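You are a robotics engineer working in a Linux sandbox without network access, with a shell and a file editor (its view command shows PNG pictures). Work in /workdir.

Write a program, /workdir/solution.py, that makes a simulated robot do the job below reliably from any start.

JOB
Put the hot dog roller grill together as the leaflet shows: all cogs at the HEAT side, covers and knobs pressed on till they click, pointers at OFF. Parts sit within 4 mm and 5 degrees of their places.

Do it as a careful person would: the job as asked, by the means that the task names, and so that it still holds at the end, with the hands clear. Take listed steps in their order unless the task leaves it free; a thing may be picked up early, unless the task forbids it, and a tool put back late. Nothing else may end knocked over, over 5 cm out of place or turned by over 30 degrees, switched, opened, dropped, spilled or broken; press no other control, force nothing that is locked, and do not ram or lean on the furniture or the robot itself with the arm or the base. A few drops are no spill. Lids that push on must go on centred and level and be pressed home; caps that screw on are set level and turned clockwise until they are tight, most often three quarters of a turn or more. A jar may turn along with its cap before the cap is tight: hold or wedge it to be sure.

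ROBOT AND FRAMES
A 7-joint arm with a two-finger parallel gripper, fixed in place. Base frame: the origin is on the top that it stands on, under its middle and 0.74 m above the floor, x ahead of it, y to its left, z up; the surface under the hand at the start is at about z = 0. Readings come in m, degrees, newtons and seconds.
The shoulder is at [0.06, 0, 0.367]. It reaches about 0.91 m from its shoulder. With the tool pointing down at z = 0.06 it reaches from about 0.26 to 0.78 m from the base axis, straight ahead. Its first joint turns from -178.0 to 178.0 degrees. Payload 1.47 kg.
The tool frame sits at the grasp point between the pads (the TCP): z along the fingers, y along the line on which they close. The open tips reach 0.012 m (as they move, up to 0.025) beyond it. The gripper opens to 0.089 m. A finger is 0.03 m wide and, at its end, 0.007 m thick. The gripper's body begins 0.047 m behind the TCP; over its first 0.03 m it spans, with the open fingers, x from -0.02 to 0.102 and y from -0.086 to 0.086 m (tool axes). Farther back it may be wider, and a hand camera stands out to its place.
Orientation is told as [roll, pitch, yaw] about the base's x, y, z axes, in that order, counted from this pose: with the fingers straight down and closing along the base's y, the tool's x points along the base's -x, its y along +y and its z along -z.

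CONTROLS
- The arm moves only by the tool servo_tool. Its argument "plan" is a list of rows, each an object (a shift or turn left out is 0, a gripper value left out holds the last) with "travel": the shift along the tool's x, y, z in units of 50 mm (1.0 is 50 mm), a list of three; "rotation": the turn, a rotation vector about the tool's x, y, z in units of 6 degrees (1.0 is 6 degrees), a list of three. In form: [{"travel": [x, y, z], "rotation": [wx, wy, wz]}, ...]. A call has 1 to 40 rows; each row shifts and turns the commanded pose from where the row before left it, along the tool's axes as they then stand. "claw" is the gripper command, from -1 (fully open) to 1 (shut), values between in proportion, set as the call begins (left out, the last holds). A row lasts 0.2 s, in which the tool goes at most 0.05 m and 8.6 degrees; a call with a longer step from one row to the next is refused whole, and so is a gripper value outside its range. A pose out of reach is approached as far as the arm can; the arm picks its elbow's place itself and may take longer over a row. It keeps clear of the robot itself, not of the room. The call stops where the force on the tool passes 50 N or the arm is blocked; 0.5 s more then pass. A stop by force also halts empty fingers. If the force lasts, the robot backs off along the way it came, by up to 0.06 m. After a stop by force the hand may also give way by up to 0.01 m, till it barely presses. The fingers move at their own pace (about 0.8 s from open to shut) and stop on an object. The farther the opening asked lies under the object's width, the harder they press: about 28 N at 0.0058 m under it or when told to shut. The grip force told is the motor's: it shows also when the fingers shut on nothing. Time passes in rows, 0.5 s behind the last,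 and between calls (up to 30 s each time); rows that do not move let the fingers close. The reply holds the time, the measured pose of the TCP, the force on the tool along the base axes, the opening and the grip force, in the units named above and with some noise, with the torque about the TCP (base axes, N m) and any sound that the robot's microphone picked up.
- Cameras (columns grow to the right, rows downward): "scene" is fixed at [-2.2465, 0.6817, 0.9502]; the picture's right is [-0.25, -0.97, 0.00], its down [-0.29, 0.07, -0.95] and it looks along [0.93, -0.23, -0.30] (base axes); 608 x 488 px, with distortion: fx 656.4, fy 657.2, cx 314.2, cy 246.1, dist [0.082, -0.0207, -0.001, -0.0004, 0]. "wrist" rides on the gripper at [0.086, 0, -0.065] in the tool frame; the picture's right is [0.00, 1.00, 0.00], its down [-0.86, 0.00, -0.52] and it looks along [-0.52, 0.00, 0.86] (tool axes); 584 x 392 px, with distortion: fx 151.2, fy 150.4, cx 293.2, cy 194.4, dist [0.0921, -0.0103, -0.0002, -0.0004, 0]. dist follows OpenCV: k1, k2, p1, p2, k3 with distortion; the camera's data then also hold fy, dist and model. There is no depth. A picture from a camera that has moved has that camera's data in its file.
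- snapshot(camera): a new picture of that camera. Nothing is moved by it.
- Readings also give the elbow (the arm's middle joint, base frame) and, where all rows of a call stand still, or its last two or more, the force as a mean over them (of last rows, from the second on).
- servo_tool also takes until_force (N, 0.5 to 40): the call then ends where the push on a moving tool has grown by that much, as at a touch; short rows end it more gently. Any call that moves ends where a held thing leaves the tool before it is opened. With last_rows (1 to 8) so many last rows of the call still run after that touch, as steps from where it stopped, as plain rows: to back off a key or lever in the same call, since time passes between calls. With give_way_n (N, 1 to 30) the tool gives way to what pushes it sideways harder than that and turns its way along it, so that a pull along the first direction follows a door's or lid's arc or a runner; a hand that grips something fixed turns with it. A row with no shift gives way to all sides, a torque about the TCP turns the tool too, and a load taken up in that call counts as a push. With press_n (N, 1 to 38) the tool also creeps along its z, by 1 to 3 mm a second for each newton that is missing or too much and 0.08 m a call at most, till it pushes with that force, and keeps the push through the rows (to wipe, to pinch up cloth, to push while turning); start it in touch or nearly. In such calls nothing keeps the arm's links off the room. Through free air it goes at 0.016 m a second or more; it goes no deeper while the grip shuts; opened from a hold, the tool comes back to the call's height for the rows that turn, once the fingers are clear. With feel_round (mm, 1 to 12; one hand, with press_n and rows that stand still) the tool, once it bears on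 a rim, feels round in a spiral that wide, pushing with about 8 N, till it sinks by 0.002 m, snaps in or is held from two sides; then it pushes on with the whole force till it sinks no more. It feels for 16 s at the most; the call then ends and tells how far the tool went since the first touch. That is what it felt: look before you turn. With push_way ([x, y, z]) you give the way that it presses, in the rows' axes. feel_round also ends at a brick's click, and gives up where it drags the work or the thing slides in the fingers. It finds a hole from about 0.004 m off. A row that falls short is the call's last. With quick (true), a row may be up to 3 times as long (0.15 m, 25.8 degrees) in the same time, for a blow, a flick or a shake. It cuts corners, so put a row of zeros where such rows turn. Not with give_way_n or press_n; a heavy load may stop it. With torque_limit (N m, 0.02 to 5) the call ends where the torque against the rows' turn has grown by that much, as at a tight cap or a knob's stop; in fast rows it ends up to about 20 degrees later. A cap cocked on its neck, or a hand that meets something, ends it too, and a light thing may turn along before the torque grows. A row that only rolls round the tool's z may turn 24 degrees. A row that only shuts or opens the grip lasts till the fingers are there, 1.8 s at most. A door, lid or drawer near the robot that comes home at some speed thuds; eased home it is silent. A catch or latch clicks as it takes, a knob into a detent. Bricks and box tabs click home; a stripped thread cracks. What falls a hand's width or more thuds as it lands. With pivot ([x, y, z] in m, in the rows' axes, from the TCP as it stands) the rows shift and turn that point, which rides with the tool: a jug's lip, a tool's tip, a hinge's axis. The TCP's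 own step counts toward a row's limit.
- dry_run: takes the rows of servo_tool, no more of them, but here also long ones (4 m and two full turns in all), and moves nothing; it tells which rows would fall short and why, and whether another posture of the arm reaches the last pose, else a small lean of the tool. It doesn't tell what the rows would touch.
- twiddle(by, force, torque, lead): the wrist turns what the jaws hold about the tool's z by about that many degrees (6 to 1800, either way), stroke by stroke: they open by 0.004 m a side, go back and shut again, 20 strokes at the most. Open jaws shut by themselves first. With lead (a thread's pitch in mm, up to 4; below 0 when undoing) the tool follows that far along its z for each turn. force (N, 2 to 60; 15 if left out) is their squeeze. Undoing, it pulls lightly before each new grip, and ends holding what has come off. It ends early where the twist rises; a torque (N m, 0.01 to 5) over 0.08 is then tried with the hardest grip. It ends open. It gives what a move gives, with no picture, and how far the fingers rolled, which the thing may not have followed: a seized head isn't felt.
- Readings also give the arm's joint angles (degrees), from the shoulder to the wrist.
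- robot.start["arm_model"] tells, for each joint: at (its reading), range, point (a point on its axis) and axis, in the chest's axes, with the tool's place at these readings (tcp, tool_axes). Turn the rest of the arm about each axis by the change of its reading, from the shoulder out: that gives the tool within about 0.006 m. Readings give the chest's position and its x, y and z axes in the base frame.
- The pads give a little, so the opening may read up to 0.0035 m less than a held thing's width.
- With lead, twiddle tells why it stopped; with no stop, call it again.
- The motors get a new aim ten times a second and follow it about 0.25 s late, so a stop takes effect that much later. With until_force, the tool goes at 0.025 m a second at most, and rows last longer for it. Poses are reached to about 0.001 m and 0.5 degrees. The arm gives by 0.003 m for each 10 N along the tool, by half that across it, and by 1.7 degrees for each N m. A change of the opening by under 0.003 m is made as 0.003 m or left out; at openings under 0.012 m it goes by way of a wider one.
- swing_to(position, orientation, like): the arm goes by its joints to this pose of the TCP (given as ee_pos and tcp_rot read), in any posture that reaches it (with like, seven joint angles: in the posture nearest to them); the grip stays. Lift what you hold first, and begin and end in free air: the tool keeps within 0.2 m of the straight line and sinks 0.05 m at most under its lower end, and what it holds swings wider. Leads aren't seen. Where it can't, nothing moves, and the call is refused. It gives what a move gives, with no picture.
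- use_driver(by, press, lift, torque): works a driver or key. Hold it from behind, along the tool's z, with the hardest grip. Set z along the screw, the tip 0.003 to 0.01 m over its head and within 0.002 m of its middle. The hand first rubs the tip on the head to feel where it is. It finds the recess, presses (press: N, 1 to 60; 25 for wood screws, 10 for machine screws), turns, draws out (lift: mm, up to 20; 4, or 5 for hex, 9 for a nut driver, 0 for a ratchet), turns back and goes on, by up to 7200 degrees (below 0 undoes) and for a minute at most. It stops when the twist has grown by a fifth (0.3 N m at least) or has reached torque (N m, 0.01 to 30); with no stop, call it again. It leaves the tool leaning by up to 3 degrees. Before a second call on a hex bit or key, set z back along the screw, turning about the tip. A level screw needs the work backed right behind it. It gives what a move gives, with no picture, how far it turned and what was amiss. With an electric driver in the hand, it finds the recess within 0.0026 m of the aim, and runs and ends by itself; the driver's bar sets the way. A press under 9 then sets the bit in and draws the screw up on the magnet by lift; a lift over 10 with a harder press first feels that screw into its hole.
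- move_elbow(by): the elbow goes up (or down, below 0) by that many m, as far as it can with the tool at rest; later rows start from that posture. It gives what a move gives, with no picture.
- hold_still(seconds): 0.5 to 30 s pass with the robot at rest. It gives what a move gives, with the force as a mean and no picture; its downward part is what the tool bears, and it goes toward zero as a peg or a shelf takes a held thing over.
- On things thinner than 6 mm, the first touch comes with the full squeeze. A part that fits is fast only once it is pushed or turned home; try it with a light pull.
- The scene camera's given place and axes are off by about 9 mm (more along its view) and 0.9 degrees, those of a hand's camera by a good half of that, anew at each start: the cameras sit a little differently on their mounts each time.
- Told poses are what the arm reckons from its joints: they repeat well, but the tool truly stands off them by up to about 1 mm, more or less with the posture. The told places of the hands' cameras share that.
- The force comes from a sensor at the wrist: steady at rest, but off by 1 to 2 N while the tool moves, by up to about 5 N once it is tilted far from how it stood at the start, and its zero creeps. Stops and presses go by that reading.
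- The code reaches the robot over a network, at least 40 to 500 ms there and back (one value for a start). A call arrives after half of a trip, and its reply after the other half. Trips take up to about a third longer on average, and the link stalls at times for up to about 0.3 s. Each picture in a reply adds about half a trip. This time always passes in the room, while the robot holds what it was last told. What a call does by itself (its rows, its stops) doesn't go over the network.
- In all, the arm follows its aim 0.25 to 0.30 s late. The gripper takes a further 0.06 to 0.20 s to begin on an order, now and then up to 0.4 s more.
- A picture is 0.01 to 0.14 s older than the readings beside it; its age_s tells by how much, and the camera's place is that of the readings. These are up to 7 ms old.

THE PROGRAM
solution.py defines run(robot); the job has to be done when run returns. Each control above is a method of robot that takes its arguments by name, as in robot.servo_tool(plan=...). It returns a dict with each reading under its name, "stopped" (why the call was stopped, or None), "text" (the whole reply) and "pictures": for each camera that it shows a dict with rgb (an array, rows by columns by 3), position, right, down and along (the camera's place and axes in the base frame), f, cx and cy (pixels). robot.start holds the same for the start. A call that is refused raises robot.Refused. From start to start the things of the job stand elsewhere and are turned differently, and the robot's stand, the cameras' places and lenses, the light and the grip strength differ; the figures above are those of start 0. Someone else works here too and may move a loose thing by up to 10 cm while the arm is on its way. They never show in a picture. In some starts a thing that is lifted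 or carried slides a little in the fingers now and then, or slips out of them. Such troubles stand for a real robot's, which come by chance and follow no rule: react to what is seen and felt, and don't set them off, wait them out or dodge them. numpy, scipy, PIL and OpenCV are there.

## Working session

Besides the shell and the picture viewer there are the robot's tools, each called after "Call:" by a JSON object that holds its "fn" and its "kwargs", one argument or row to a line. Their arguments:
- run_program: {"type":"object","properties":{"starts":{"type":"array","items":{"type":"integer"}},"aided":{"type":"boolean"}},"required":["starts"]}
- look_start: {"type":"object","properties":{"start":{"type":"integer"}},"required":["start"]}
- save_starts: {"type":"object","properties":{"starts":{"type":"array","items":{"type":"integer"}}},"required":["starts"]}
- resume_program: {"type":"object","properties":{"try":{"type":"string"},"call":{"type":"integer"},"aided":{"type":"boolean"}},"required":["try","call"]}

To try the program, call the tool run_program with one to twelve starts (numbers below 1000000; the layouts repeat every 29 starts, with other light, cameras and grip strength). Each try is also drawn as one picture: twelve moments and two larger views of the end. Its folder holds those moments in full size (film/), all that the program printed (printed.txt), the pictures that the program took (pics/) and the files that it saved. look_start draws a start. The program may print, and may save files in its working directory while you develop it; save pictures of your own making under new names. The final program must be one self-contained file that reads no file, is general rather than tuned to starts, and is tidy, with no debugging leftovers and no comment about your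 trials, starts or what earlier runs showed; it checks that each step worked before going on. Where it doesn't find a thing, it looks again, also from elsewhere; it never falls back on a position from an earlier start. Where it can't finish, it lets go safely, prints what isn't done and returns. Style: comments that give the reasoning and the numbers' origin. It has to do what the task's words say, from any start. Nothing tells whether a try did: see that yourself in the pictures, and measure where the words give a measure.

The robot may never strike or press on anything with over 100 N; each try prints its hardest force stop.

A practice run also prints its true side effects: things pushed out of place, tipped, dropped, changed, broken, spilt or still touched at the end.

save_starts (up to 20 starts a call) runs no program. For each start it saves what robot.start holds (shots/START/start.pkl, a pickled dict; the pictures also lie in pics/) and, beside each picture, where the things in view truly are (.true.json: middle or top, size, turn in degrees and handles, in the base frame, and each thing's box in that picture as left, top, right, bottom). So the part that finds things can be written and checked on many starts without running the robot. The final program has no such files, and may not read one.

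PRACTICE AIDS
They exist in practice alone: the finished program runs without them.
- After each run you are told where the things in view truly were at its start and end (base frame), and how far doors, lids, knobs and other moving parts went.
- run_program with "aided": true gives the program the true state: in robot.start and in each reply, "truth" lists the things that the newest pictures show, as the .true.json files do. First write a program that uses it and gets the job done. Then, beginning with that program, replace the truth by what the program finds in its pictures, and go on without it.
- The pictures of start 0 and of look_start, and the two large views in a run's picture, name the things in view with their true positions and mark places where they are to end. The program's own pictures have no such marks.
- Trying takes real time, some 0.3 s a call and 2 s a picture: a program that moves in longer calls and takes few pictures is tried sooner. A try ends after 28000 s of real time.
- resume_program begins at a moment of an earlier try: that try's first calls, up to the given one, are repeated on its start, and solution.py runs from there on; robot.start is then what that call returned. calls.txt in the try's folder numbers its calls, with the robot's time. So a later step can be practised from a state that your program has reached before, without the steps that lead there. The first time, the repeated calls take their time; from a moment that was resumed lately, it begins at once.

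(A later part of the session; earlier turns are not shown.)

```bash
cd /workdir; cat > tab.py <<'E'
import json,pickle,numpy as np
from scipy.spatial.transform import Rotation as Ro
def things(i):
    out=[]
    for c in ['scene','wrist']:
        for t in json.load(open(f'shots/{i}/pics/000_{c}.true.json'))['things']:
            if not any(o['name']==t['name'] and o['centre']==t['centre'] for o in out): out.append(t)
    return out
if __name__=='__main__':
  for i in list(range(32))+[58,59,60]:
    d=pickle.load(open(f'shots/{i}/start.pkl','rb'))
    w=d['pictures']['wrist']
    A=np.array(d['arm_model']['tool_axes']).T
    off=A.T@(w['position']-np.array(d['ee_pos']))
    print(i,'cam',off.round(4),(A.T@w['along']).round(3),(A.T@w['right']).round(3),w['f'],w['cx'],w['cy'],w['dist'])
    s=''
    for t in things(i):
        s+=f"  {t['name'][:9]}{t['centre'][:2]}y{t['yaw']:.0f}"
        if t['name'] not in ('roller','roller grill','drip pan','bearing cover','control knob','grill leaflet','drying cradle'): print('!!',t)
    print(s)
E
python3 tab.py; python3 - <<'E'
import sys; sys.path.insert(0,'/workdir')
from tab import *
S={}
for i in range(29):
    for t in things(i): S.setdefault(t['name'],set()).add((tuple(t['size']),t['centre'][2],t['tilt']))
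for k,v in S.items(): print(k,v)
E
```

```text
0 cam [ 0.0863 -0.     -0.0648] [-0.517  0.001  0.856] [-0.     1.    -0.001] 151.2 293.2 194.4 [ 0.0921 -0.0103 -0.0002 -0.0004  0.    ]
  roller gr[0.408, 0.031]y-42  drip pan[0.491, -0.246]y132  roller[0.187, 0.366]y33  roller[0.213, 0.326]y-147  roller[0.238, 0.288]y33  roller[0.264, 0.249]y33  roller[0.29, 0.208]y-147  bearing c[0.728, -0.168]y76  control k[0.627, -0.308]y84  bearing c[0.836, -0.081]y-142  control k[0.576, -0.38]y-129  grill lea[0.616, 0.22]y-45  drying cr[0.238, 0.287]y-57
1 cam [ 0.0865  0.0003 -0.0646] [-0.517  0.001  0.856] [0.003 1.    0.   ] 151.2 293.2 194.4 [ 0.0921 -0.0103 -0.0002 -0.0004  0.    ]
  roller gr[0.27, -0.219]y-86  drip pan[0.166, -0.487]y-120  roller[0.292, 0.185]y-14  roller[0.281, 0.138]y166  roller[0.27, 0.093]y-14  roller[0.259, 0.048]y-14  roller[0.248, 0.001]y166  bearing c[0.361, -0.506]y-3  control k[0.202, -0.69]y106  bearing c[0.433, -0.532]y-6  control k[0.387, -0.692]y-138
2 cam [ 0.0867 -0.0002 -0.0643] [-0.517 -0.001  0.856] [-0.     1.     0.001] 151.2 293.2 194.4 [ 0.0921 -0.0103 -0.0002 -0.0004  0.    ]
  roller gr[0.45, -0.018]y-50  drip pan[0.644, -0.462]y-163  roller[0.171, 0.296]y43  roller[0.203, 0.26]y-137  roller[0.234, 0.227]y43  roller[0.266, 0.192]y43  roller[0.298, 0.157]y-137  bearing c[0.709, -0.143]y47  control k[0.605, -0.302]y-51  bearing c[0.758, -0.109]y46  control k[0.796, -0.264]y-114  grill lea[0.65, 0.185]y-45  drying cr[0.235, 0.226]y-47
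3 cam [ 0.0862 -0.0001 -0.0647] [-0.517 -0.     0.856] [-0.001  1.    -0.   ] 151.2 293.2 194.4 [ 0.0921 -0.0103 -0.0002 -0.0004  0.    ]
  roller gr[0.264, -0.27]y-94  drip pan[0.147, -0.557]y67  roller[0.27, 0.156]y-4  roller[0.266, 0.108]y176  roller[0.263, 0.062]y-4  roller[0.259, 0.015]y-4  roller[0.255, -0.033]y176  bearing c[0.333, -0.539]y-6  control k[0.159, -0.715]y94  bearing c[0.528, -0.604]y16  control k[0.242, -0.734]y-130  grill lea[0.544, -0.233]y-92
4 cam [ 0.0864 -0.0002 -0.0646] [-0.517  0.     0.856] [-0.001  1.    -0.001] 151.2 293.2 194.4 [ 0.0921 -0.0103 -0.0002 -0.0004  0.    ]
  roller gr[0.284, 0.113]y-95  drip pan[0.215, -0.16]y27  roller[0.327, 0.523]y-23  roller[0.308, 0.479]y157  roller[0.29, 0.437]y-23  roller[0.272, 0.393]y-23  roller[0.254, 0.349]y157  bearing c[0.381, -0.2]y1  control k[0.217, -0.333]y-112  bearing c[0.529, -0.216]y-156  control k[0.341, -0.388]y-117  grill lea[0.568, 0.13]y-97
5 cam [ 0.0863 -0.0002 -0.0647] [-0.517 -0.001  0.856] [0.    1.    0.001] 151.2 293.2 194.4 [ 0.0921 -0.0103 -0.0002 -0.0004  0.    ]
  roller gr[0.31, -0.095]y-87  drip pan[0.27, -0.34]y-90  roller[0.215, 0.339]y16  roller[0.228, 0.293]y-164  roller[0.241, 0.248]y16  roller[0.254, 0.203]y16  roller[0.267, 0.157]y-164  bearing c[0.395, -0.373]y2  control k[0.06, -0.423]y155  bearing c[0.487, -0.409]y21  control k[0.331, -0.508]y-144  grill lea[0.592, -0.08]y-90
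6 cam [ 0.0866  0.0002 -0.0645] [-0.517  0.001  0.856] [ 0.     1.    -0.001] 151.2 293.2 194.4 [ 0.0921 -0.0103 -0.0002 -0.0004  0.    ]
  roller gr[0.286, 0.023]y-84  drip pan[0.139, -0.254]y-102  roller[0.294, 0.409]y2  roller[0.296, 0.361]y-178  roller[0.298, 0.315]y2  roller[0.3, 0.268]y2  roller[0.302, 0.22]y-178  bearing c[0.322, -0.25]y-26  control k[0.185, -0.398]y-46  bearing c[0.453, -0.322]y23  control k[0.357, -0.466]y8  grill lea[0.58, 0.074]y-86
7 cam [ 0.09    0.     -0.0625] [-0.518 -0.001  0.855] [-0.002  1.    -0.   ] 151.2 293.2 194.4 [ 0.0921 -0.0103 -0.0002 -0.0004  0.    ]
  roller gr[0.295, -0.256]y-90  drip pan[0.129, -0.566]y-93  roller[0.212, 0.147]y29  roller[0.236, 0.105]y-151  roller[0.258, 0.065]y29  roller[0.281, 0.024]y29  roller[0.305, -0.018]y-151  bearing c[0.33, -0.571]y3  control k[0.27, -0.61]y3  bearing c[0.554, -0.615]y-40  control k[0.259, -0.677]y9
8 cam [ 0.0864 -0.0002 -0.0646] [-0.517 -0.     0.856] [0.    1.    0.001] 151.2 293.2 194.4 [ 0.0921 -0.0103 -0.0002 -0.0004  0.    ]
  roller gr[0.302, -0.177]y-92  drip pan[0.176, -0.446]y-91  roller[0.264, 0.229]y21  roller[0.282, 0.184]y-159  roller[0.298, 0.141]y21  roller[0.316, 0.097]y21  roller[0.333, 0.053]y-159  bearing c[0.316, -0.451]y12  bearing c[0.496, -0.494]y69  control k[0.204, -0.588]y9  drying cr[0.299, 0.141]y-69  grill lea[0.568, -0.165]y-90
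9 cam [ 0.0862 -0.0002 -0.0649] [-0.518 -0.001  0.855] [-0.  1.  0.] 151.2 293.2 194.4 [ 0.0921 -0.0103 -0.0002 -0.0004  0.    ]
  roller gr[0.266, -0.125]y-90  drip pan[0.118, -0.439]y95  roller[0.292, 0.258]y-11  roller[0.282, 0.211]y169  roller[0.274, 0.166]y-11  roller[0.265, 0.119]y-11  roller[0.255, 0.072]y169  bearing c[0.336, -0.392]y-160  control k[0.221, -0.612]y157  bearing c[0.451, -0.505]y-167  control k[0.355, -0.636]y-30  grill lea[0.537, -0.132]y-92  drying cr[0.274, 0.165]y-101
10 cam [ 0.0863  0.0005 -0.0648] [-0.517  0.     0.856] [-0.001  1.    -0.   ] 151.2 293.2 194.4 [ 0.0921 -0.0103 -0.0002 -0.0004  0.    ]
  roller gr[0.42, 0.023]y-41  drip pan[0.436, -0.306]y137  roller[0.166, 0.321]y34  roller[0.193, 0.28]y-146  roller[0.218, 0.242]y34  roller[0.244, 0.203]y34  roller[0.271, 0.163]y-146  bearing c[0.688, -0.139]y52  control k[0.626, -0.254]y140  bearing c[0.841, -0.1]y-173  control k[0.676, -0.311]y-118  grill lea[0.578, 0.242]y-42
11 cam [ 0.0861 -0.0004 -0.0646] [-0.516  0.001  0.856] [0.002 1.    0.   ] 151.2 293.2 194.4 [ 0.0921 -0.0103 -0.0002 -0.0004  0.    ]
  roller gr[0.458, 0.009]y-131  drip pan[0.21, -0.136]y19  roller[0.74, 0.298]y-51  roller[0.703, 0.267]y129  roller[0.667, 0.238]y-51  roller[0.631, 0.208]y-51  roller[0.593, 0.178]y129  bearing c[0.305, -0.254]y-46  control k[0.069, -0.32]y-119  bearing c[0.353, -0.285]y-50  control k[0.224, -0.432]y-133  grill lea[0.645, -0.192]y-135
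12 cam [ 0.0865  0.0002 -0.0648] [-0.516 -0.002  0.857] [-0.001  1.     0.002] 151.2 293.2 194.4 [ 0.0921 -0.0103 -0.0002 -0.0004  0.    ]
  roller gr[0.28, 0.117]y-91  drip pan[0.2, -0.135]y97  roller[0.226, 0.512]y8  roller[0.233, 0.464]y-172  roller[0.239, 0.419]y8  roller[0.246, 0.372]y8  roller[0.253, 0.325]y-172  bearing c[0.367, -0.14]y-17  bearing c[0.54, -0.243]y93  control k[0.285, -0.297]y-163  drying cr[0.24, 0.418]y-82  grill lea[0.559, 0.241]y-90
13 cam [ 0.0866  0.0002 -0.0647] [-0.516 -0.     0.857] [0.    1.    0.001] 151.2 293.2 194.4 [ 0.0921 -0.0103 -0.0002 -0.0004  0.    ]
  roller gr[0.317, 0.138]y-94  drip pan[0.202, -0.17]y-104  roller[0.194, 0.519]y7  roller[0.199, 0.471]y-173  roller[0.205, 0.426]y7  roller[0.21, 0.379]y7  roller[0.216, 0.331]y-173  bearing c[0.421, -0.196]y14  control k[0.208, -0.329]y-147  bearing c[0.536, -0.189]y-167  control k[0.277, -0.323]y119  grill lea[0.582, 0.159]y-89
14 cam [ 0.0862  0.0002 -0.0651] [-0.517  0.     0.856] [-0.001  1.    -0.001] 151.2 293.2 194.4 [ 0.0921 -0.0103 -0.0002 -0.0004  0.    ]
  roller gr[0.299, 0.235]y-88  drip pan[0.213, -0.033]y-88  roller[0.201, 0.637]y19  roller[0.217, 0.591]y-161  roller[0.232, 0.548]y19  roller[0.247, 0.503]y19  roller[0.262, 0.458]y-161  bearing c[0.387, -0.087]y-173  control k[0.246, -0.16]y-155  bearing c[0.451, -0.078]y-3  grill lea[0.596, 0.191]y-88
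15 cam [ 0.086  -0.0003 -0.0647] [-0.518  0.001  0.855] [ 0.001  1.    -0.001] 151.2 293.2 194.4 [ 0.0921 -0.0103 -0.0002 -0.0004  0.    ]
  roller gr[0.33, 0.226]y-90  drip pan[0.244, -0.051]y67  roller[0.207, 0.633]y30  roller[0.231, 0.591]y-150  roller[0.254, 0.551]y30  roller[0.277, 0.51]y30  roller[0.301, 0.469]y-150  bearing c[0.387, -0.046]y1  control k[0.191, -0.222]y-21  bearing c[0.495, -0.179]y175  control k[0.389, -0.216]y-9  grill lea[0.589, 0.204]y-89
16 cam [ 0.0863  0.0001 -0.0645] [-0.517 -0.     0.856] [-0.  1.  0.] 151.2 293.2 194.4 [ 0.0921 -0.0103 -0.0002 -0.0004  0.    ]
  roller gr[0.28, 0.256]y-94  drip pan[0.22, 0.01]y-90  roller[0.268, 0.68]y-23  roller[0.25, 0.636]y157  roller[0.232, 0.594]y-23  roller[0.214, 0.55]y-23  roller[0.195, 0.506]y157  bearing c[0.355, -0.058]y-8  bearing c[0.412, -0.015]y0  control k[0.275, -0.155]y-102  drying cr[0.232, 0.593]y-113
17 cam [ 0.0863  0.0002 -0.0644] [-0.518 -0.     0.856] [0.001 1.    0.001] 151.2 293.2 194.4 [ 0.0921 -0.0103 -0.0002 -0.0004  0.    ]
  roller gr[0.32, 0.034]y-94  drip pan[0.178, -0.25]y-86  roller[0.239, 0.415]y-3  roller[0.237, 0.367]y177  roller[0.234, 0.321]y-3  roller[0.232, 0.274]y-3  roller[0.229, 0.226]y177  bearing c[0.397, -0.297]y-7  control k[0.041, -0.311]y-56  bearing c[0.462, -0.265]y0  control k[0.269, -0.417]y97  drying cr[0.234, 0.321]y-93
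18 cam [ 0.0865  0.0003 -0.0646] [-0.518  0.     0.856] [ 0.  1. -0.] 151.2 293.2 194.4 [ 0.0921 -0.0103 -0.0002 -0.0004  0.    ]
  roller gr[0.304, 0.214]y-93  drip pan[0.237, -0.081]y-107  roller[0.263, 0.627]y-19  roller[0.248, 0.581]y161  roller[0.233, 0.538]y-19  roller[0.218, 0.493]y-19  roller[0.202, 0.448]y161  bearing c[0.393, -0.06]y-6  control k[0.182, -0.276]y-145  bearing c[0.489, -0.101]y-4  control k[0.25, -0.252]y-103  grill lea[0.58, 0.265]y-90
19 cam [ 0.0864  0.0001 -0.0646] [-0.517  0.002  0.856] [ 0.     1.    -0.002] 151.2 293.2 194.4 [ 0.0921 -0.0103 -0.0002 -0.0004  0.    ]
  roller gr[0.313, 0.115]y-90  drip pan[0.275, -0.184]y-90  roller[0.212, 0.507]y7  roller[0.218, 0.459]y-173  roller[0.223, 0.413]y7  roller[0.228, 0.367]y7  roller[0.234, 0.319]y-173  bearing c[0.412, -0.19]y-2  control k[0.121, -0.266]y133  bearing c[0.492, -0.2]y0  control k[0.29, -0.317]y-36  drying cr[0.223, 0.413]y-83
20 cam [ 0.0863  0.0001 -0.0648] [-0.517 -0.001  0.856] [-0.002  1.    -0.001] 151.2 293.2 194.4 [ 0.0921 -0.0103 -0.0002 -0.0004  0.    ]
  roller gr[0.354, 0.02]y-38  drip pan[0.544, -0.162]y-52  roller[0.086, 0.374]y48  roller[0.122, 0.342]y-132  roller[0.156, 0.311]y48  roller[0.19, 0.279]y48  roller[0.226, 0.247]y-132  bearing c[0.646, -0.083]y45  control k[0.66, -0.387]y-170  bearing c[0.752, -0.074]y37  control k[0.698, -0.282]y-83  grill lea[0.563, 0.252]y-45  drying cr[0.156, 0.31]y-42
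21 cam [ 0.0862 -0.0001 -0.0648] [-0.519 -0.001  0.855] [0.002 1.    0.002] 151.2 293.2 194.4 [ 0.0921 -0.0103 -0.0002 -0.0004  0.    ]
  roller gr[0.278, -0.285]y-86  drip pan[0.175, -0.538]y5  roller[0.301, 0.125]y-17  roller[0.287, 0.079]y163  roller[0.273, 0.035]y-17  roller[0.259, -0.01]y-17  roller[0.245, -0.056]y163  bearing c[0.376, -0.569]y13  control k[0.172, -0.674]y-51  bearing c[0.537, -0.655]y32  grill lea[0.558, -0.277]y-87  drying cr[0.273, 0.035]y-107
22 cam [ 0.0862  0.0001 -0.0646] [-0.516 -0.     0.856] [-0.  1.  0.] 151.2 293.2 194.4 [ 0.0921 -0.0103 -0.0002 -0.0004  0.    ]
  roller gr[0.312, -0.165]y-88  drip pan[0.067, -0.426]y-162  roller[0.374, 0.313]y-12  roller[0.322, 0.154]y180  roller[0.322, 0.108]y0  roller[0.322, 0.061]y0  roller[0.322, 0.013]y180  bearing c[0.346, -0.457]y-13  control k[0.261, -0.59]y-34  bearing c[0.543, -0.52]y-12  control k[0.233, -0.523]y38  grill lea[0.567, -0.175]y-90
23 cam [ 0.0868  0.0001 -0.0647] [-0.518 -0.002  0.855] [0.    1.    0.002] 151.2 293.2 194.4 [ 0.0921 -0.0103 -0.0002 -0.0004  0.    ]
  roller gr[0.421, 0.047]y-50  drip pan[0.509, -0.217]y-50  roller[0.176, 0.366]y32  roller[0.201, 0.325]y-148  roller[0.226, 0.286]y32  roller[0.25, 0.246]y32  roller[0.276, 0.205]y-148  bearing c[0.687, -0.137]y46  control k[0.586, -0.357]y-93  bearing c[0.841, -0.097]y120  control k[0.669, -0.243]y87  grill lea[0.599, 0.239]y-44  drying cr[0.226, 0.285]y-58
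24 cam [ 0.0865 -0.0001 -0.0645] [-0.518 -0.001  0.856] [-0.001  1.     0.001] 151.2 293.2 194.4 [ 0.0921 -0.0103 -0.0002 -0.0004  0.    ]
  roller gr[0.393, 0.031]y-136  drip pan[0.533, -0.218]y-34  roller[0.112, 0.308]y55  roller[0.151, 0.28]y-125  roller[0.189, 0.253]y55  roller[0.227, 0.226]y55  roller[0.266, 0.198]y-125  bearing c[0.662, -0.153]y49  control k[0.592, -0.353]y-132  bearing c[0.82, -0.048]y-131  control k[0.68, -0.312]y-177
25 cam [ 0.0861  0.0002 -0.0647] [-0.516 -0.     0.856] [-0.001  1.     0.   ] 151.2 293.2 194.4 [ 0.0921 -0.0103 -0.0002 -0.0004  0.    ]
  roller gr[0.392, 0.018]y-43  drip pan[0.572, -0.257]y-145  roller[0.157, 0.351]y23  roller[0.175, 0.307]y-157  roller[0.194, 0.265]y23  roller[0.212, 0.221]y23  roller[0.231, 0.177]y-157  bearing c[0.661, -0.129]y-127  control k[0.668, -0.375]y157  bearing c[0.829, -0.029]y48  control k[0.786, -0.289]y-1  grill lea[0.607, 0.22]y-45
26 cam [ 0.0864 -0.0004 -0.065 ] [-0.518 -0.     0.855] [0.001 1.    0.001] 151.2 293.2 194.4 [ 0.0921 -0.0103 -0.0002 -0.0004  0.    ]
  roller gr[0.276, -0.19]y-84  drip pan[0.126, -0.464]y-6  roller[0.384, 0.245]y-18  roller[0.369, 0.199]y162  roller[0.355, 0.156]y-18  roller[0.341, 0.111]y-18  roller[0.326, 0.065]y162  bearing c[0.332, -0.507]y1  control k[0.162, -0.667]y0  bearing c[0.427, -0.47]y-26  control k[0.399, -0.675]y-7  drying cr[0.355, 0.155]y-108  grill lea[0.599, -0.212]y-89
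27 cam [ 0.0866 -0.0001 -0.0644] [-0.517 -0.001  0.856] [-0.001  1.    -0.   ] 151.2 293.2 194.4 [ 0.0921 -0.0103 -0.0002 -0.0004  0.    ]
  roller gr[0.277, -0.2]y-92  drip pan[0.227, -0.454]y-94  roller[0.327, 0.197]y-26  roller[0.306, 0.154]y154  roller[0.285, 0.113]y-26  roller[0.265, 0.07]y-26  roller[0.244, 0.027]y154  bearing c[0.355, -0.491]y-2  control k[0.056, -0.5]y-150  bearing c[0.412, -0.465]y0  control k[0.317, -0.656]y-115  grill lea[0.544, -0.176]y-89
28 cam [ 0.0871 -0.0001 -0.0644] [-0.516  0.001  0.857] [ 0.     1.    -0.001] 151.2 293.2 194.4 [ 0.0921 -0.0103 -0.0002 -0.0004  0.    ]
  roller gr[0.278, -0.262]y-91  drip pan[0.214, -0.561]y-11  roller[0.269, 0.113]y1  roller[0.27, 0.065]y-179  roller[0.271, 0.019]y1  roller[0.272, -0.028]y1  roller[0.273, -0.076]y-179  bearing c[0.359, -0.566]y0  control k[-0.019, -0.662]y14  bearing c[0.412, -0.565]y0  control k[0.327, -0.739]y164  grill lea[0.542, -0.367]y-90
29 cam [ 0.0864  0.     -0.0646] [-0.516  0.     0.856] [-0.002  1.    -0.001] 151.2 293.2 194.4 [ 0.0921 -0.0103 -0.0002 -0.0004  0.    ]
  roller gr[0.408, 0.031]y-42  drip pan[0.491, -0.246]y132  roller[0.187, 0.366]y33  roller[0.213, 0.326]y-147  roller[0.238, 0.288]y33  roller[0.264, 0.249]y33  roller[0.29, 0.208]y-147  bearing c[0.728, -0.168]y76  control k[0.627, -0.308]y84  bearing c[0.836, -0.081]y-142  control k[0.576, -0.38]y-129  grill lea[0.616, 0.22]y-45
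30 cam [ 0.086   0.     -0.0647] [-0.519 -0.001  0.854] [0.001 1.    0.002] 151.2 293.2 194.4 [ 0.0921 -0.0103 -0.0002 -0.0004  0.    ]
  roller gr[0.27, -0.219]y-86  roller[0.292, 0.185]y-14  roller[0.281, 0.138]y166  roller[0.27, 0.093]y-14  roller[0.259, 0.048]y-14  roller[0.248, 0.001]y166  bearing c[0.361, -0.506]y-3  bearing c[0.433, -0.532]y-6  control k[0.387, -0.692]y-138  grill lea[0.537, -0.183]y-91  drying cr[0.27, 0.093]y-104
31 cam [ 0.0864 -0.0001 -0.0647] [-0.516 -0.001  0.857] [-0.002  1.    -0.   ] 151.2 293.2 194.4 [ 0.0921 -0.0103 -0.0002 -0.0004  0.    ]
  roller gr[0.45, -0.018]y-50  drip pan[0.644, -0.462]y-163  roller[0.171, 0.296]y43  roller[0.203, 0.26]y-137  roller[0.234, 0.227]y43  roller[0.266, 0.192]y43  roller[0.298, 0.157]y-137  bearing c[0.709, -0.143]y47  control k[0.605, -0.302]y-51  bearing c[0.758, -0.109]y46  control k[0.796, -0.264]y-114
58 cam [ 0.0867 -0.0003 -0.0649] [-0.516  0.001  0.856] [-0.001  1.    -0.001] 151.2 293.2 194.4 [ 0.0921 -0.0103 -0.0002 -0.0004  0.    ]
  roller gr[0.408, 0.031]y-42  drip pan[0.491, -0.246]y132  roller[0.186, 0.366]y33  roller[0.213, 0.326]y-147  roller[0.238, 0.288]y33  roller[0.264, 0.249]y33  roller[0.29, 0.209]y-147  bearing c[0.728, -0.168]y76  control k[0.627, -0.308]y84  bearing c[0.836, -0.081]y-142  control k[0.576, -0.38]y-129  grill lea[0.616, 0.22]y-45  drying cr[0.238, 0.287]y-57
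59 cam [ 0.0863 -0.0003 -0.0646] [-0.516 -0.     0.856] [0.001 1.    0.001] 151.2 293.2 194.4 [ 0.0921 -0.0103 -0.0002 -0.0004  0.    ]
  roller gr[0.27, -0.219]y-86  drip pan[0.166, -0.487]y-120  roller[0.292, 0.185]y-14  roller[0.281, 0.138]y166  roller[0.27, 0.093]y-14  roller[0.259, 0.048]y-14  roller[0.248, 0.001]y166  bearing c[0.361, -0.506]y-3  control k[0.202, -0.69]y106  bearing c[0.433, -0.532]y-6  control k[0.387, -0.692]y-138  grill lea[0.537, -0.183]y-91
60 cam [ 0.0864 -0.0003 -0.0648] [-0.517  0.001  0.856] [-0.001  1.    -0.002] 151.2 293.2 194.4 [ 0.0921 -0.0103 -0.0002 -0.0004  0.    ]
  roller gr[0.45, -0.018]y-50  drip pan[0.644, -0.462]y-163  roller[0.171, 0.296]y43  roller[0.203, 0.26]y-137  roller[0.234, 0.227]y43  roller[0.266, 0.192]y43  roller[0.298, 0.157]y-137  bearing c[0.709, -0.143]y47  control k[0.605, -0.302]y-51  bearing c[0.758, -0.109]y46  control k[0.796, -0.264]y-114  grill lea[0.65, 0.185]y-45  drying cr[0.235, 0.226]y-47
roller grill {((0.27, 0.268, 0.109), 0.055, 0)}
drip pan {((0.16, 0.16, 0.018), 0.009, 0)}
roller {((0.238, 0.032, 0.032), 0.014, 1), ((0.238, 0.032, 0.032), 0.024, 3)}
bearing cover {((0.03, 0.208, 0.016), 0.008, 0)}
control knob {((0.032, 0.032, 0.02), 0.01, 0)}
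grill leaflet {((0.42, 0.193, 0.265), 0.133, 0)}
drying cradle {((0.236, 0.16, 0.024), 0.012, 0)}
```

```bash
cd /workdir; cat > base0.py <<'E'
import numpy as np, time, pickle
from scipy.spatial.transform import Rotation as Rot
R0=np.diag([-1.,1.,-1.])
def rpy2R(r): return Rot.from_euler('xyz',r,degrees=True).as_matrix()@R0
def R2rpy(R): return Rot.from_matrix(R@R0).as_euler('xyz',degrees=True)
class A:
    def __init__(s,robot):
        s.r=robot; s.last=robot.start; s.n=0
    @property
    def p(s): return np.array(s.last['ee_pos'])
    @property
    def R(s): return rpy2R(s.last['tcp_rot'])
    def rows(s,p,R,step=0.04,ang=8):
        p0,Rs=s.p,s.R
        rv=Rot.from_matrix(Rs.T@R).as_rotvec()
        n=int(max(1,np.ceil(np.linalg.norm(p-p0)/step),np.ceil(np.degrees(np.linalg.norm(rv))/ang)))
        out=[]
        for i in range(n):
            Ri=Rs@Rot.from_rotvec(rv*i/n).as_matrix()
            out.append({'travel':list(map(float,Ri.T@(p-p0)/n/0.05)),'rotation':list(map(float,np.degrees(rv)/n/6))})
        return out
    def go(s,p,R,step=0.04,**k):
        p=np.array(p,float)
        s.last=s.r.servo_tool(plan=s.rows(p,R,step),**k)
        print('go',p.round(4),R2rpy(R).round(1),'->',s.last['ee_pos'],s.last['tcp_rot'],s.last['stopped'],s.last['joint angles'],list(s.last.get('pictures',{})))
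        return s.last
    def snap(s,name,cam='wrist'):
        r=s.r.snapshot(camera=cam)
        pickle.dump(r,open(name+'.pkl','wb'))
        return r
E
cat base0.py > solution.py; cat >> solution.py <<'E'
def run(robot):
    a=A(robot)
    print(robot.start['truth'])
    print([m for m in dir(robot) if not m.startswith('_')])
    t=time.time()
    r=a.go([0.42,0.0,0.33],rpy2R([0,0,0]))
    print(r['text'], r.keys(), time.time()-t)
    for i,y in enumerate([0.0,0.085,0.17,0.255]):
        a.go([0.5,y,0.27],rpy2R([0,-25,0]))
        r=a.snap(f'l{i}')
    print(r['text'], r.keys(), time.time()-t)
    for i,y in enumerate([0.255,0.17,0.085,0.0]):
        a.go([0.49,y,0.2],rpy2R([0,-25,0]))
        r=a.snap(f'm{i}')
    a.go([0.4,0.11,0.25],rpy2R([0,0,0])); a.snap('g0')
    a.go([0.36,0.11,0.16],rpy2R([0,0,0])); a.snap('g1')
    a.go([0.3,0.11,0.16],rpy2R([0,20,0])); a.snap('g2')
    a.go([0.3,0.2,0.15],rpy2R([0,20,0])); a.snap('g3')
    a.go([0.3,0.02,0.15],rpy2R([0,20,0])); a.snap('g4')
    a.go([0.36,0.02,0.15],rpy2R([0,0,0])); a.snap('g5')
    a.go([0.36,0.22,0.15],rpy2R([0,0,0])); a.snap('g6')
    a.go([0.36,0.44,0.15],rpy2R([0,0,0])); a.snap('r0')
    a.go([0.36,0.44,0.25],rpy2R([0,0,0]))
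    a.go([0.36,-0.2,0.25],rpy2R([0,0,0])); a.snap('c0')
    a.go([0.44,-0.2,0.06],rpy2R([0,0,0])); a.snap('c1')
    a.go([0.37,-0.388,0.06],rpy2R([0,0,0])); a.snap('k0')
    a.go([0.30,-0.2,0.1],rpy2R([0,0,0])); a.snap('p0')
    print(robot.dry_run(plan=a.rows(np.array([0.18,0.0,0.1]),rpy2R([0,0,0])))) 
    print(robot.dry_run(plan=a.rows(np.array([0.84,0.0,0.02]),rpy2R([0,0,0])))) 
E
```

```text
(no output)
```

Call:
{"fn": "run_program", "kwargs": {
  "starts": [4],
  "aided": true
}}

```text
start 4: the program ran to its end; ended at 45 s after 44 calls; force stops 0; side effects: none; picture: runs/004_start4/film.png
truly, at the start (base frame, m): roller grill middle [0.284, 0.113, 0.055], turned -95.0 degrees; drip pan middle [0.215, -0.16, 0.009], turned 27.0 degrees; roller middle [0.327, 0.523, 0.024], turned -23.0 degrees; roller middle [0.308, 0.479, 0.024], turned 157.0 degrees; roller middle [0.29, 0.437, 0.024], turned -23.0 degrees; roller middle [0.272, 0.393, 0.024], turned -23.0 degrees; roller middle [0.254, 0.349, 0.024], turned 157.0 degrees; bearing cover middle [0.381, -0.2, 0.008], turned 1.0 degrees; control knob middle [0.217, -0.333, 0.01], turned -112.0 degrees; bearing cover middle [0.529, -0.216, 0.008], turned -156.0 degrees; control knob middle [0.341, -0.388, 0.01], turned -117.0 degrees; grill leaflet middle [0.568, 0.13, 0.133], turned -97.0 degrees
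truly, at the end (base frame, m): roller grill middle [0.284, 0.113, 0.055], turned -95.0 degrees; drip pan middle [0.215, -0.16, 0.009], turned 27.0 degrees; roller middle [0.327, 0.523, 0.024], turned -23.0 degrees; roller middle [0.308, 0.479, 0.024], turned 157.0 degrees; roller middle [0.29, 0.437, 0.024], turned -23.0 degrees; roller middle [0.272, 0.393, 0.024], turned -23.0 degrees; roller middle [0.254, 0.349, 0.024], turned 157.0 degrees; bearing cover middle [0.456, -0.231, 0.008], turned 18.0 degrees; control knob middle [0.217, -0.333, 0.01], turned -112.0 degrees; bearing cover middle [0.529, -0.216, 0.008], turned -156.0 degrees; control knob middle [0.341, -0.388, 0.01], turned -117.0 degrees; grill leaflet middle [0.568, 0.13, 0.133], turned -97.0 degrees
cover', 'centre': [0.529, -0.216, 0.008], 'size': [0.03, 0.208, 0.016], 'yaw': -156.0, 'tilt': 0, 'foot_top_z': [0.0, 0.016]}, {'name': 'control knob', 'centre': [0.341, -0.388, 0.01], 'size': [0.032, 0.032, 0.02], 'yaw': -117.0, 'tilt': 0, 'foot_top_z': [0.0, 0.02]}, {'name': 'grill leaflet', 'centre': [0.568, 0.13, 0.133], 'size': [0.42, 0.193, 0.265], 'yaw': -97.0, 'tilt': 0, 'foot_top_z': [0.0, 0.265]}], 'pictures': {}}
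{'stopped': None, 'text': 'would fall short: row 14, 15 (row 14: joint 7 at its end (1 is at the shoulder); short by 0.029 m and 0.0 degrees; no clear posture reaches the last pose from here)', 'would fall short': 'row 14, 15 (row 14: joint 7 at its end (1 is at the shoulder); short by 0.029 m and 0.0 degrees; no clear posture reaches the last pose from here)', 'truth': [{'name': 'roller grill', 'centre': [0.284, 0.113, 0.055], 'size': [0.27, 0.268, 0.109], 'yaw': -95.0, 'tilt': 0, 'foot_top_z': [0.0, 0.109]}, {'name': 'drip pan', 'centre': [0.215, -0.16, 0.009], 'size': [0.16, 0.16, 0.018], 'yaw': 27.0, 'tilt': 0, 'foot_top_z': [0.0, 0.018]}, {'name': 'roller', 'centre': [0.327, 0.523, 0.024], 'size': [0.238, 0.032, 0.032], 'yaw': -23.0, 'tilt': 3, 'foot_top_z': [0.007, 0.04]}, {'name': 'roller', 'centre': [0.308, 0.479, 0.024], 'size': [0.238, 0.032, 0.032], 'yaw': 157.0, 'tilt': 3, 'foot_top_z': [0.007, 0.04]}, {'name': 'roller', 'centre': [0.29, 0.437, 0.024], 'size': [0.238, 0.032, 0.032], 'yaw': -23.0, 'tilt': 3, 'foot_top_z': [0.007, 0.04]}, {'name': 'roller', 'centre': [0.272, 0.393, 0.024], 'size': [0.238, 0.032, 0.032], 'yaw': -23.0, 'tilt': 3, 'foot_top_z': [0.007, 0.04]}, {'name': 'roller', 'centre': [0.254, 0.349, 0.024], 'size': [0.238, 0.032, 0.032], 'yaw': 157.0, 'tilt': 3, 'foot_top_z': [0.007, 0.04]}, {'name': 'bearing cover', 'centre': [0.456, -0.231, 0.008], 'size': [0.03, 0.208, 0.016], 'yaw': 18.0, 'tilt': 0, 'foot_top_z': [0.0, 0.016]}, {'name': 'control knob', 'centre': [0.217, -0.333, 0.01], 'size': [0.032, 0.032, 0.02], 'yaw': -112.0, 'tilt': 0, 'foot_top_z': [0.0, 0.02]}, {'name': 'bearing cover', 'centre': [0.529, -0.216, 0.008], 'size': [0.03, 0.208, 0.016], 'yaw': -156.0, 'tilt': 0, 'foot_top_z': [0.0, 0.016]}, {'name': 'control knob', 'centre':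 [0.341, -0.388, 0.01], 'size': [0.032, 0.032, 0.02], 'yaw': -117.0, 'tilt': 0, 'foot_top_z': [0.0, 0.02]}, {'name': 'grill leaflet', 'centre': [0.568, 0.13, 0.133], 'size': [0.42, 0.193, 0.265], 'yaw': -97.0, 'tilt': 0, 'foot_top_z': [0.0, 0.265]}], 'pictures': {}}
```

```bash
cd /workdir/runs/004_start4; ls . pics film | head -120; grep -v "^\[{'name" printed.txt | cut -c1-400 | head -80; cat calls.txt | head -20
```

```text
.:
c0.pkl
c1.pkl
calls.txt
film
film.png
g0.pkl
g1.pkl
g2.pkl
g3.pkl
g4.pkl
g5.pkl
g6.pkl
k0.pkl
l0.pkl
l1.pkl
l2.pkl
l3.pkl
m0.pkl
m1.pkl
m2.pkl
m3.pkl
p0.pkl
pics
printed.txt
r0.pkl
solution.py

film:
00_0s.png
01_6s.png
02_6s.png
03_12s.png
04_18s.png
05_24s.png
06_24s.png
07_31s.png
08_37s.png
09_42s.png
10_42s.png
11_45s.png

pics:
000_scene.json
000_scene.png
000_wrist.json
000_wrist.png
003_wrist.json
003_wrist.png
005_wrist.json
005_wrist.png
008_wrist.json
008_wrist.png
010_wrist.json
010_wrist.png
012_wrist.json
012_wrist.png
015_wrist.json
015_wrist.png
017_wrist.json
017_wrist.png
019_wrist.json
019_wrist.png
022_wrist.json
022_wrist.png
024_wrist.json
024_wrist.png
026_wrist.json
026_wrist.png
029_wrist.json
029_wrist.png
031_wrist.json
031_wrist.png
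033_wrist.json
033_wrist.png
036_wrist.json
036_wrist.png
038_wrist.json
038_wrist.png
042_wrist.json
042_wrist.png
044_wrist.json
044_wrist.png
046_wrist.json
046_wrist.png
049_wrist.json
049_wrist.png
['Refused', 'start']
go [0.42 0.   0.33] [0. 0. 0.] -> [0.4199, -0.0001, 0.3296] [-0.1, -0.1, 0.0] None [-44.2, -28.1, 39.0, 137.1, 18.8, 66.5, 163.7] []
time_s: 1.1
ee_pos: [0.4199, -0.0001, 0.3296]
tcp_rot: [-0.1, -0.1, 0.0]
force: [0.0, -0.1, 0.0]
moment: [0.03, -0.02, -0.01]
finger_gap: 0.0889
grasp_force: 0.1
joint angles: [-44.2, -28.1, 39.0, 137.1, 18.8, 66.5, 163.7]
elbow: [0.0099, 0.0949, 0.6449]
joints allow a turn about the tool's z of: [50.0, -360.0]
chest position: [-0.0002, -0.0001, 0.3669]
chest axes: [[1.0, 0.0, 0.0], [0.0, 1.0, 0.0], [0.0, 0.0, 1.0]] dict_keys(['stopped', 'text', 'time_s', 'ee_pos', 'tcp_rot', 'force', 'moment', 'finger_gap', 'grasp_force', 'joint angles', 'elbow', "joints allow a turn about the tool's z of", 'chest position', 'chest axes', 'truth', 'pictures']) 0.8639602661132812
go [0.5  0.   0.27] [  0. -25.   0.] -> [0.5001, -0.0001, 0.2702] [0.2, -24.6, 0.0] None [-40.6, -18.2, 43.5, 150.1, 31.5, 21.1, 156.9] []
go [0.5   0.085 0.27 ] [  0. -25.   0.] -> [0.4993, 0.0853, 0.2691] [-0.4, -25.1, 0.2] None [-46.5, -23.5, 62.5, 148.2, 35.6, 22.1, 167.6] []
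go [0.5  0.17 0.27] [  0. -25.   0.] -> [0.5009, 0.1702, 0.2712] [0.4, -25.1, -0.4] None [-56.1, -37.2, 80.4, 140.4, 51.9, 31.9, 168.4] []
go [0.5   0.255 0.27 ] [  0. -25.   0.] -> [0.5003, 0.2161, 0.2702] [-0.2, -25.0, 0.3] None [-57.2, -39.1, 85.5, 136.1, 49.7, 33.4, 175.4] []
taken dict_keys(['stopped', 'text', 'taken', 'truth', 'pictures']) 10.622761011123657
go [0.49  0.255 0.2  ] [  0. -25.   0.] -> [0.4899, 0.255, 0.2001] [0.0, -25.1, 0.1] None [-64.6, -47.1, 101.4, 133.9, 65.5, 29.9, 172.1] []
go [0.49 0.17 0.2 ] [  0. -25.   0.] -> [0.4893, 0.171, 0.1998] [0.1, -25.1, -0.3] None [-65.8, -39.8, 97.3, 142.4, 70.0, 24.7, 157.6] []
go [0.49  0.085 0.2  ] [  0. -25.   0.] -> [0.4902, 0.0837, 0.1996] [0.1, -25.1, -0.3] None [-70.7, -31.8, 92.5, 147.7, 73.7, 20.8, 140.8] []
go [0.49 0.   0.2 ] [  0. -25.   0.] -> [0.4902, 0.0006, 0.1996] [0.2, -25.1, 0.0] None [-78.9, -24.0, 88.0, 149.5, 74.4, 18.8, 124.8] []
go [0.4  0.11 0.25] [0. 0. 0.] -> [0.3999, 0.1096, 0.2507] [-0.3, -0.1, 0.0] None [-56.0, -45.0, 68.2, 143.2, 45.7, 65.7, 161.8] []
go [0.36 0.11 0.16] [0. 0. 0.] -> [0.3596, 0.1102, 0.1598] [0.1, 0.2, 0.2] None [-61.0, -74.2, 83.1, 151.9, 76.5, 79.5, 147.2] []
go [0.3  0.11 0.16] [ 0. 20.  0.] -> [0.3, 0.1103, 0.1604] [0.1, 20.1, 0.1] None [-66.5, -68.3, 83.9, 147.2, 62.3, 92.3, 148.5] []
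go [0.3  0.2  0.15] [ 0. 20.  0.] -> [0.3001, 0.2002, 0.15] [-0.1, 20.3, 0.1] None [-61.5, -69.0, 88.3, 139.4, 68.1, 94.6, 161.2] []
go [0.3  0.02 0.15] [ 0. 20.  0.] -> [0.2988, 0.0199, 0.1501] [0.1, 20.0, -0.4] None [-78.5, -68.0, 85.1, 151.6, 60.3, 86.8, 134.3] []
go [0.36 0.02 0.15] [0. 0. 0.] -> [0.3598, 0.02, 0.1501] [0.2, -0.1, 0.0] None [-73.4, -70.8, 83.9, 156.0, 76.7, 75.0, 131.3] []
go [0.36 0.22 0.15] [0. 0. 0.] -> [0.3593, 0.2029, 0.1492] [-0.1, -0.2, 0.0] None [-54.6, -34.9, 93.3, 147.2, 53.7, 44.8, 175.5] []
go [0.36 0.44 0.15] [0. 0. 0.] -> [0.3602, 0.203, 0.1494] [-0.1, -0.2, 0.0] None [-54.9, -34.8, 93.5, 147.0, 53.8, 44.7, 175.4] []
go [0.36 0.44 0.25] [0. 0. 0.] -> [0.3602, 0.203, 0.1494] [0.0, -0.2, 0.0] None [-54.9, -34.8, 93.5, 147.0, 53.8, 44.7, 175.4] []
go [ 0.36 -0.2   0.25] [0. 0. 0.] -> [0.361, -0.1996, 0.2501] [0.1, 0.0, 0.1] None [-77.1, -19.8, 42.6, 145.3, 17.3, 50.9, 132.6] []
go [ 0.44 -0.2   0.06] [0. 0. 0.] -> [0.4402, -0.2001, 0.0604] [0.0, 0.1, 0.1] None [-55.1, 28.5, 23.4, 134.8, -31.1, 21.6, 175.0] []
go [ 0.37  -0.388  0.06 ] [0. 0. 0.] -> [0.37, -0.3873, 0.0605] [0.0, -0.1, 0.3] None [-69.6, 34.7, 17.1, 121.0, -21.4, 27.0, 143.6] []
go [ 0.3 -0.2  0.1] [0. 0. 0.] -> [0.3008, -0.1995, 0.0994] [-0.3, -0.1, -0.4] None [-69.6, 4.2, 28.0, 161.0, -8.3, 15.2, 146.8] []
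{'stopped': None, 'text': 'would fall short: row 4, 5, 6 (row 4: joint 4, 7 at its end (1 is at the shoulder); short by 0.029 m and 0.0 degrees; no clear posture reaches the last pose from here)', 'would fall short': 'row 4, 5, 6 (row 4: joint 4, 7 at its end (1 is at the shoulder); short by 0.029 m and 0.0 degrees; no clear posture reaches the last pose from here)', 'truth': [{'name': 'roller gri
{'stopped': None, 'text': 'would fall short: row 14, 15 (row 14: joint 7 at its end (1 is at the shoulder); short by 0.029 m and 0.0 degrees; no clear posture reaches the last pose from here)', 'would fall short': 'row 14, 15 (row 14: joint 7 at its end (1 is at the shoulder); short by 0.029 m and 0.0 degrees; no clear posture reaches the last pose from here)', 'truth': [{'name': 'roller grill', '
1 1.1 s servo_tool
2 2.7 s servo_tool
3 3.0 s snapshot
4 4.5 s servo_tool
5 4.9 s snapshot
6 6.4 s servo_tool
7 6.7 s snapshot
8 8.1 s servo_tool
9 8.3 s snapshot
10 10.1 s servo_tool
11 10.4 s snapshot
12 11.9 s servo_tool
13 12.2 s snapshot
14 13.8 s servo_tool
15 14.1 s snapshot
16 15.6 s servo_tool
17 15.9 s snapshot
18 17.6 s servo_tool
19 18.0 s snapshot
20 20.1 s servo_tool
```

View /workdir/runs/004_start4/film.png

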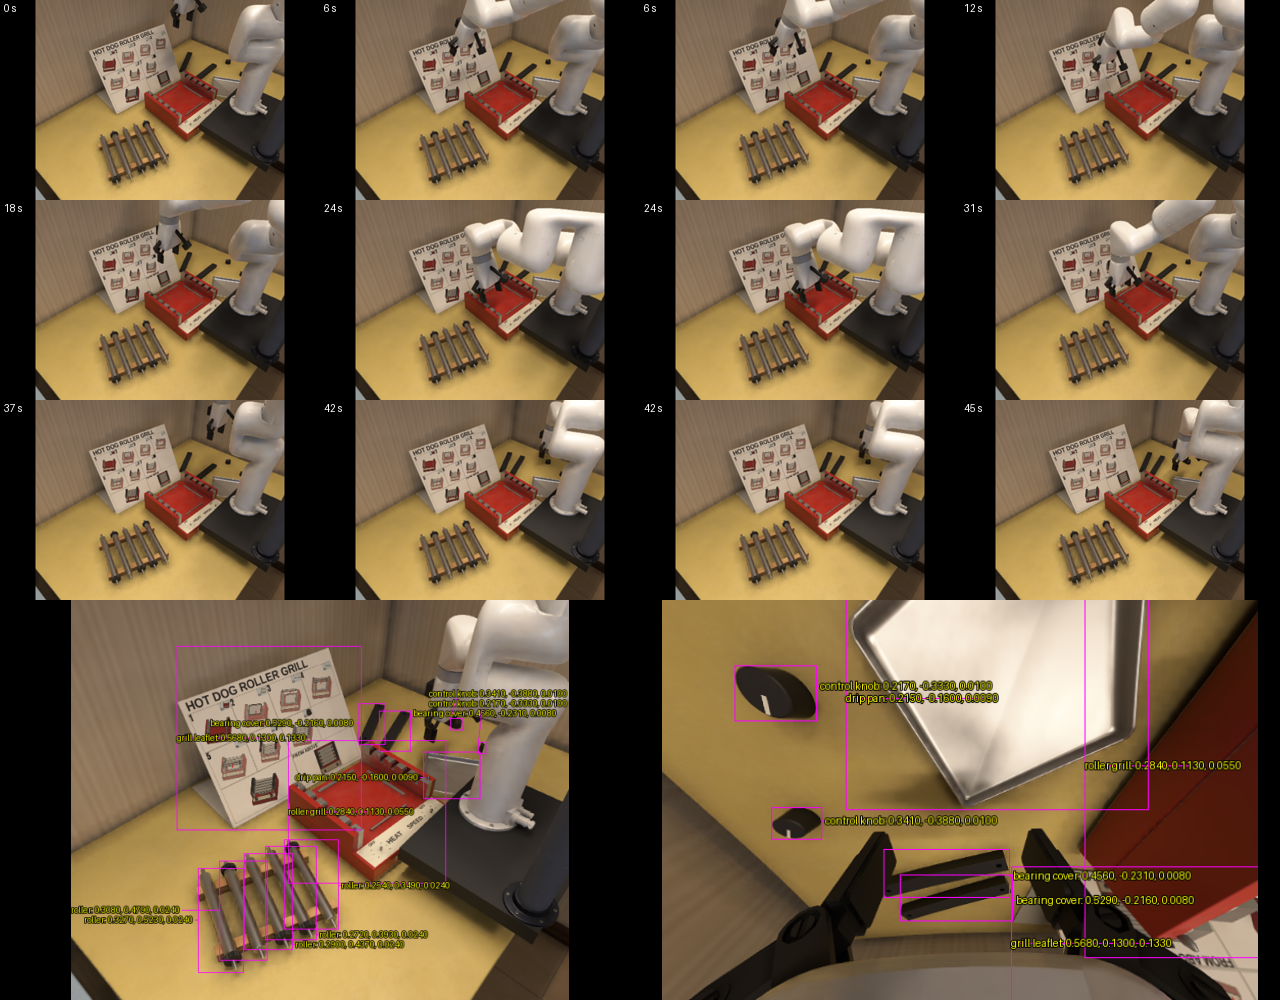

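```bash
cd /workdir; cat > vv.py <<'E'
import pickle,cv2,numpy as np,sys
def pic(run,n): return pickle.load(open(f'runs/{run}/{n}.pkl','rb'))['pictures']['wrist']
def mont(ims,cols,name,scale=1):
    ims=[cv2.resize(i,None,fx=scale,fy=scale,interpolation=cv2.INTER_CUBIC) for i in ims]
    H=max(i.shape[0] for i in ims);W=max(i.shape[1] for i in ims)
    ims=[np.pad(i,((0,H-i.shape[0]),(0,W-i.shape[1]),(0,0))) for i in ims]
    while len(ims)%cols: ims.append(ims[0]*0)
    cv2.imwrite(f'/workdir/v/{name}.png',np.vstack([np.hstack(ims[r:r+cols]) for r in range(0,len(ims),cols)])[:,:,::-1])
E
python3 -c "
from vv import *
mont([pic('004_start4',n)['rgb'][::-1,::-1] for n in ['l0','l1','l2','l3']],2,'a',1.6)
mont([pic('004_start4',n)['rgb'][::-1,::-1] for n in ['m0','m1','m2','m3']],2,'b',1.6)
mont([pic('004_start4',n)['rgb'][::-1,::-1] for n in ['g1','g2','g3','g4','c1','k0']],2,'c',1.5)
"
```

```text
(no output)
```

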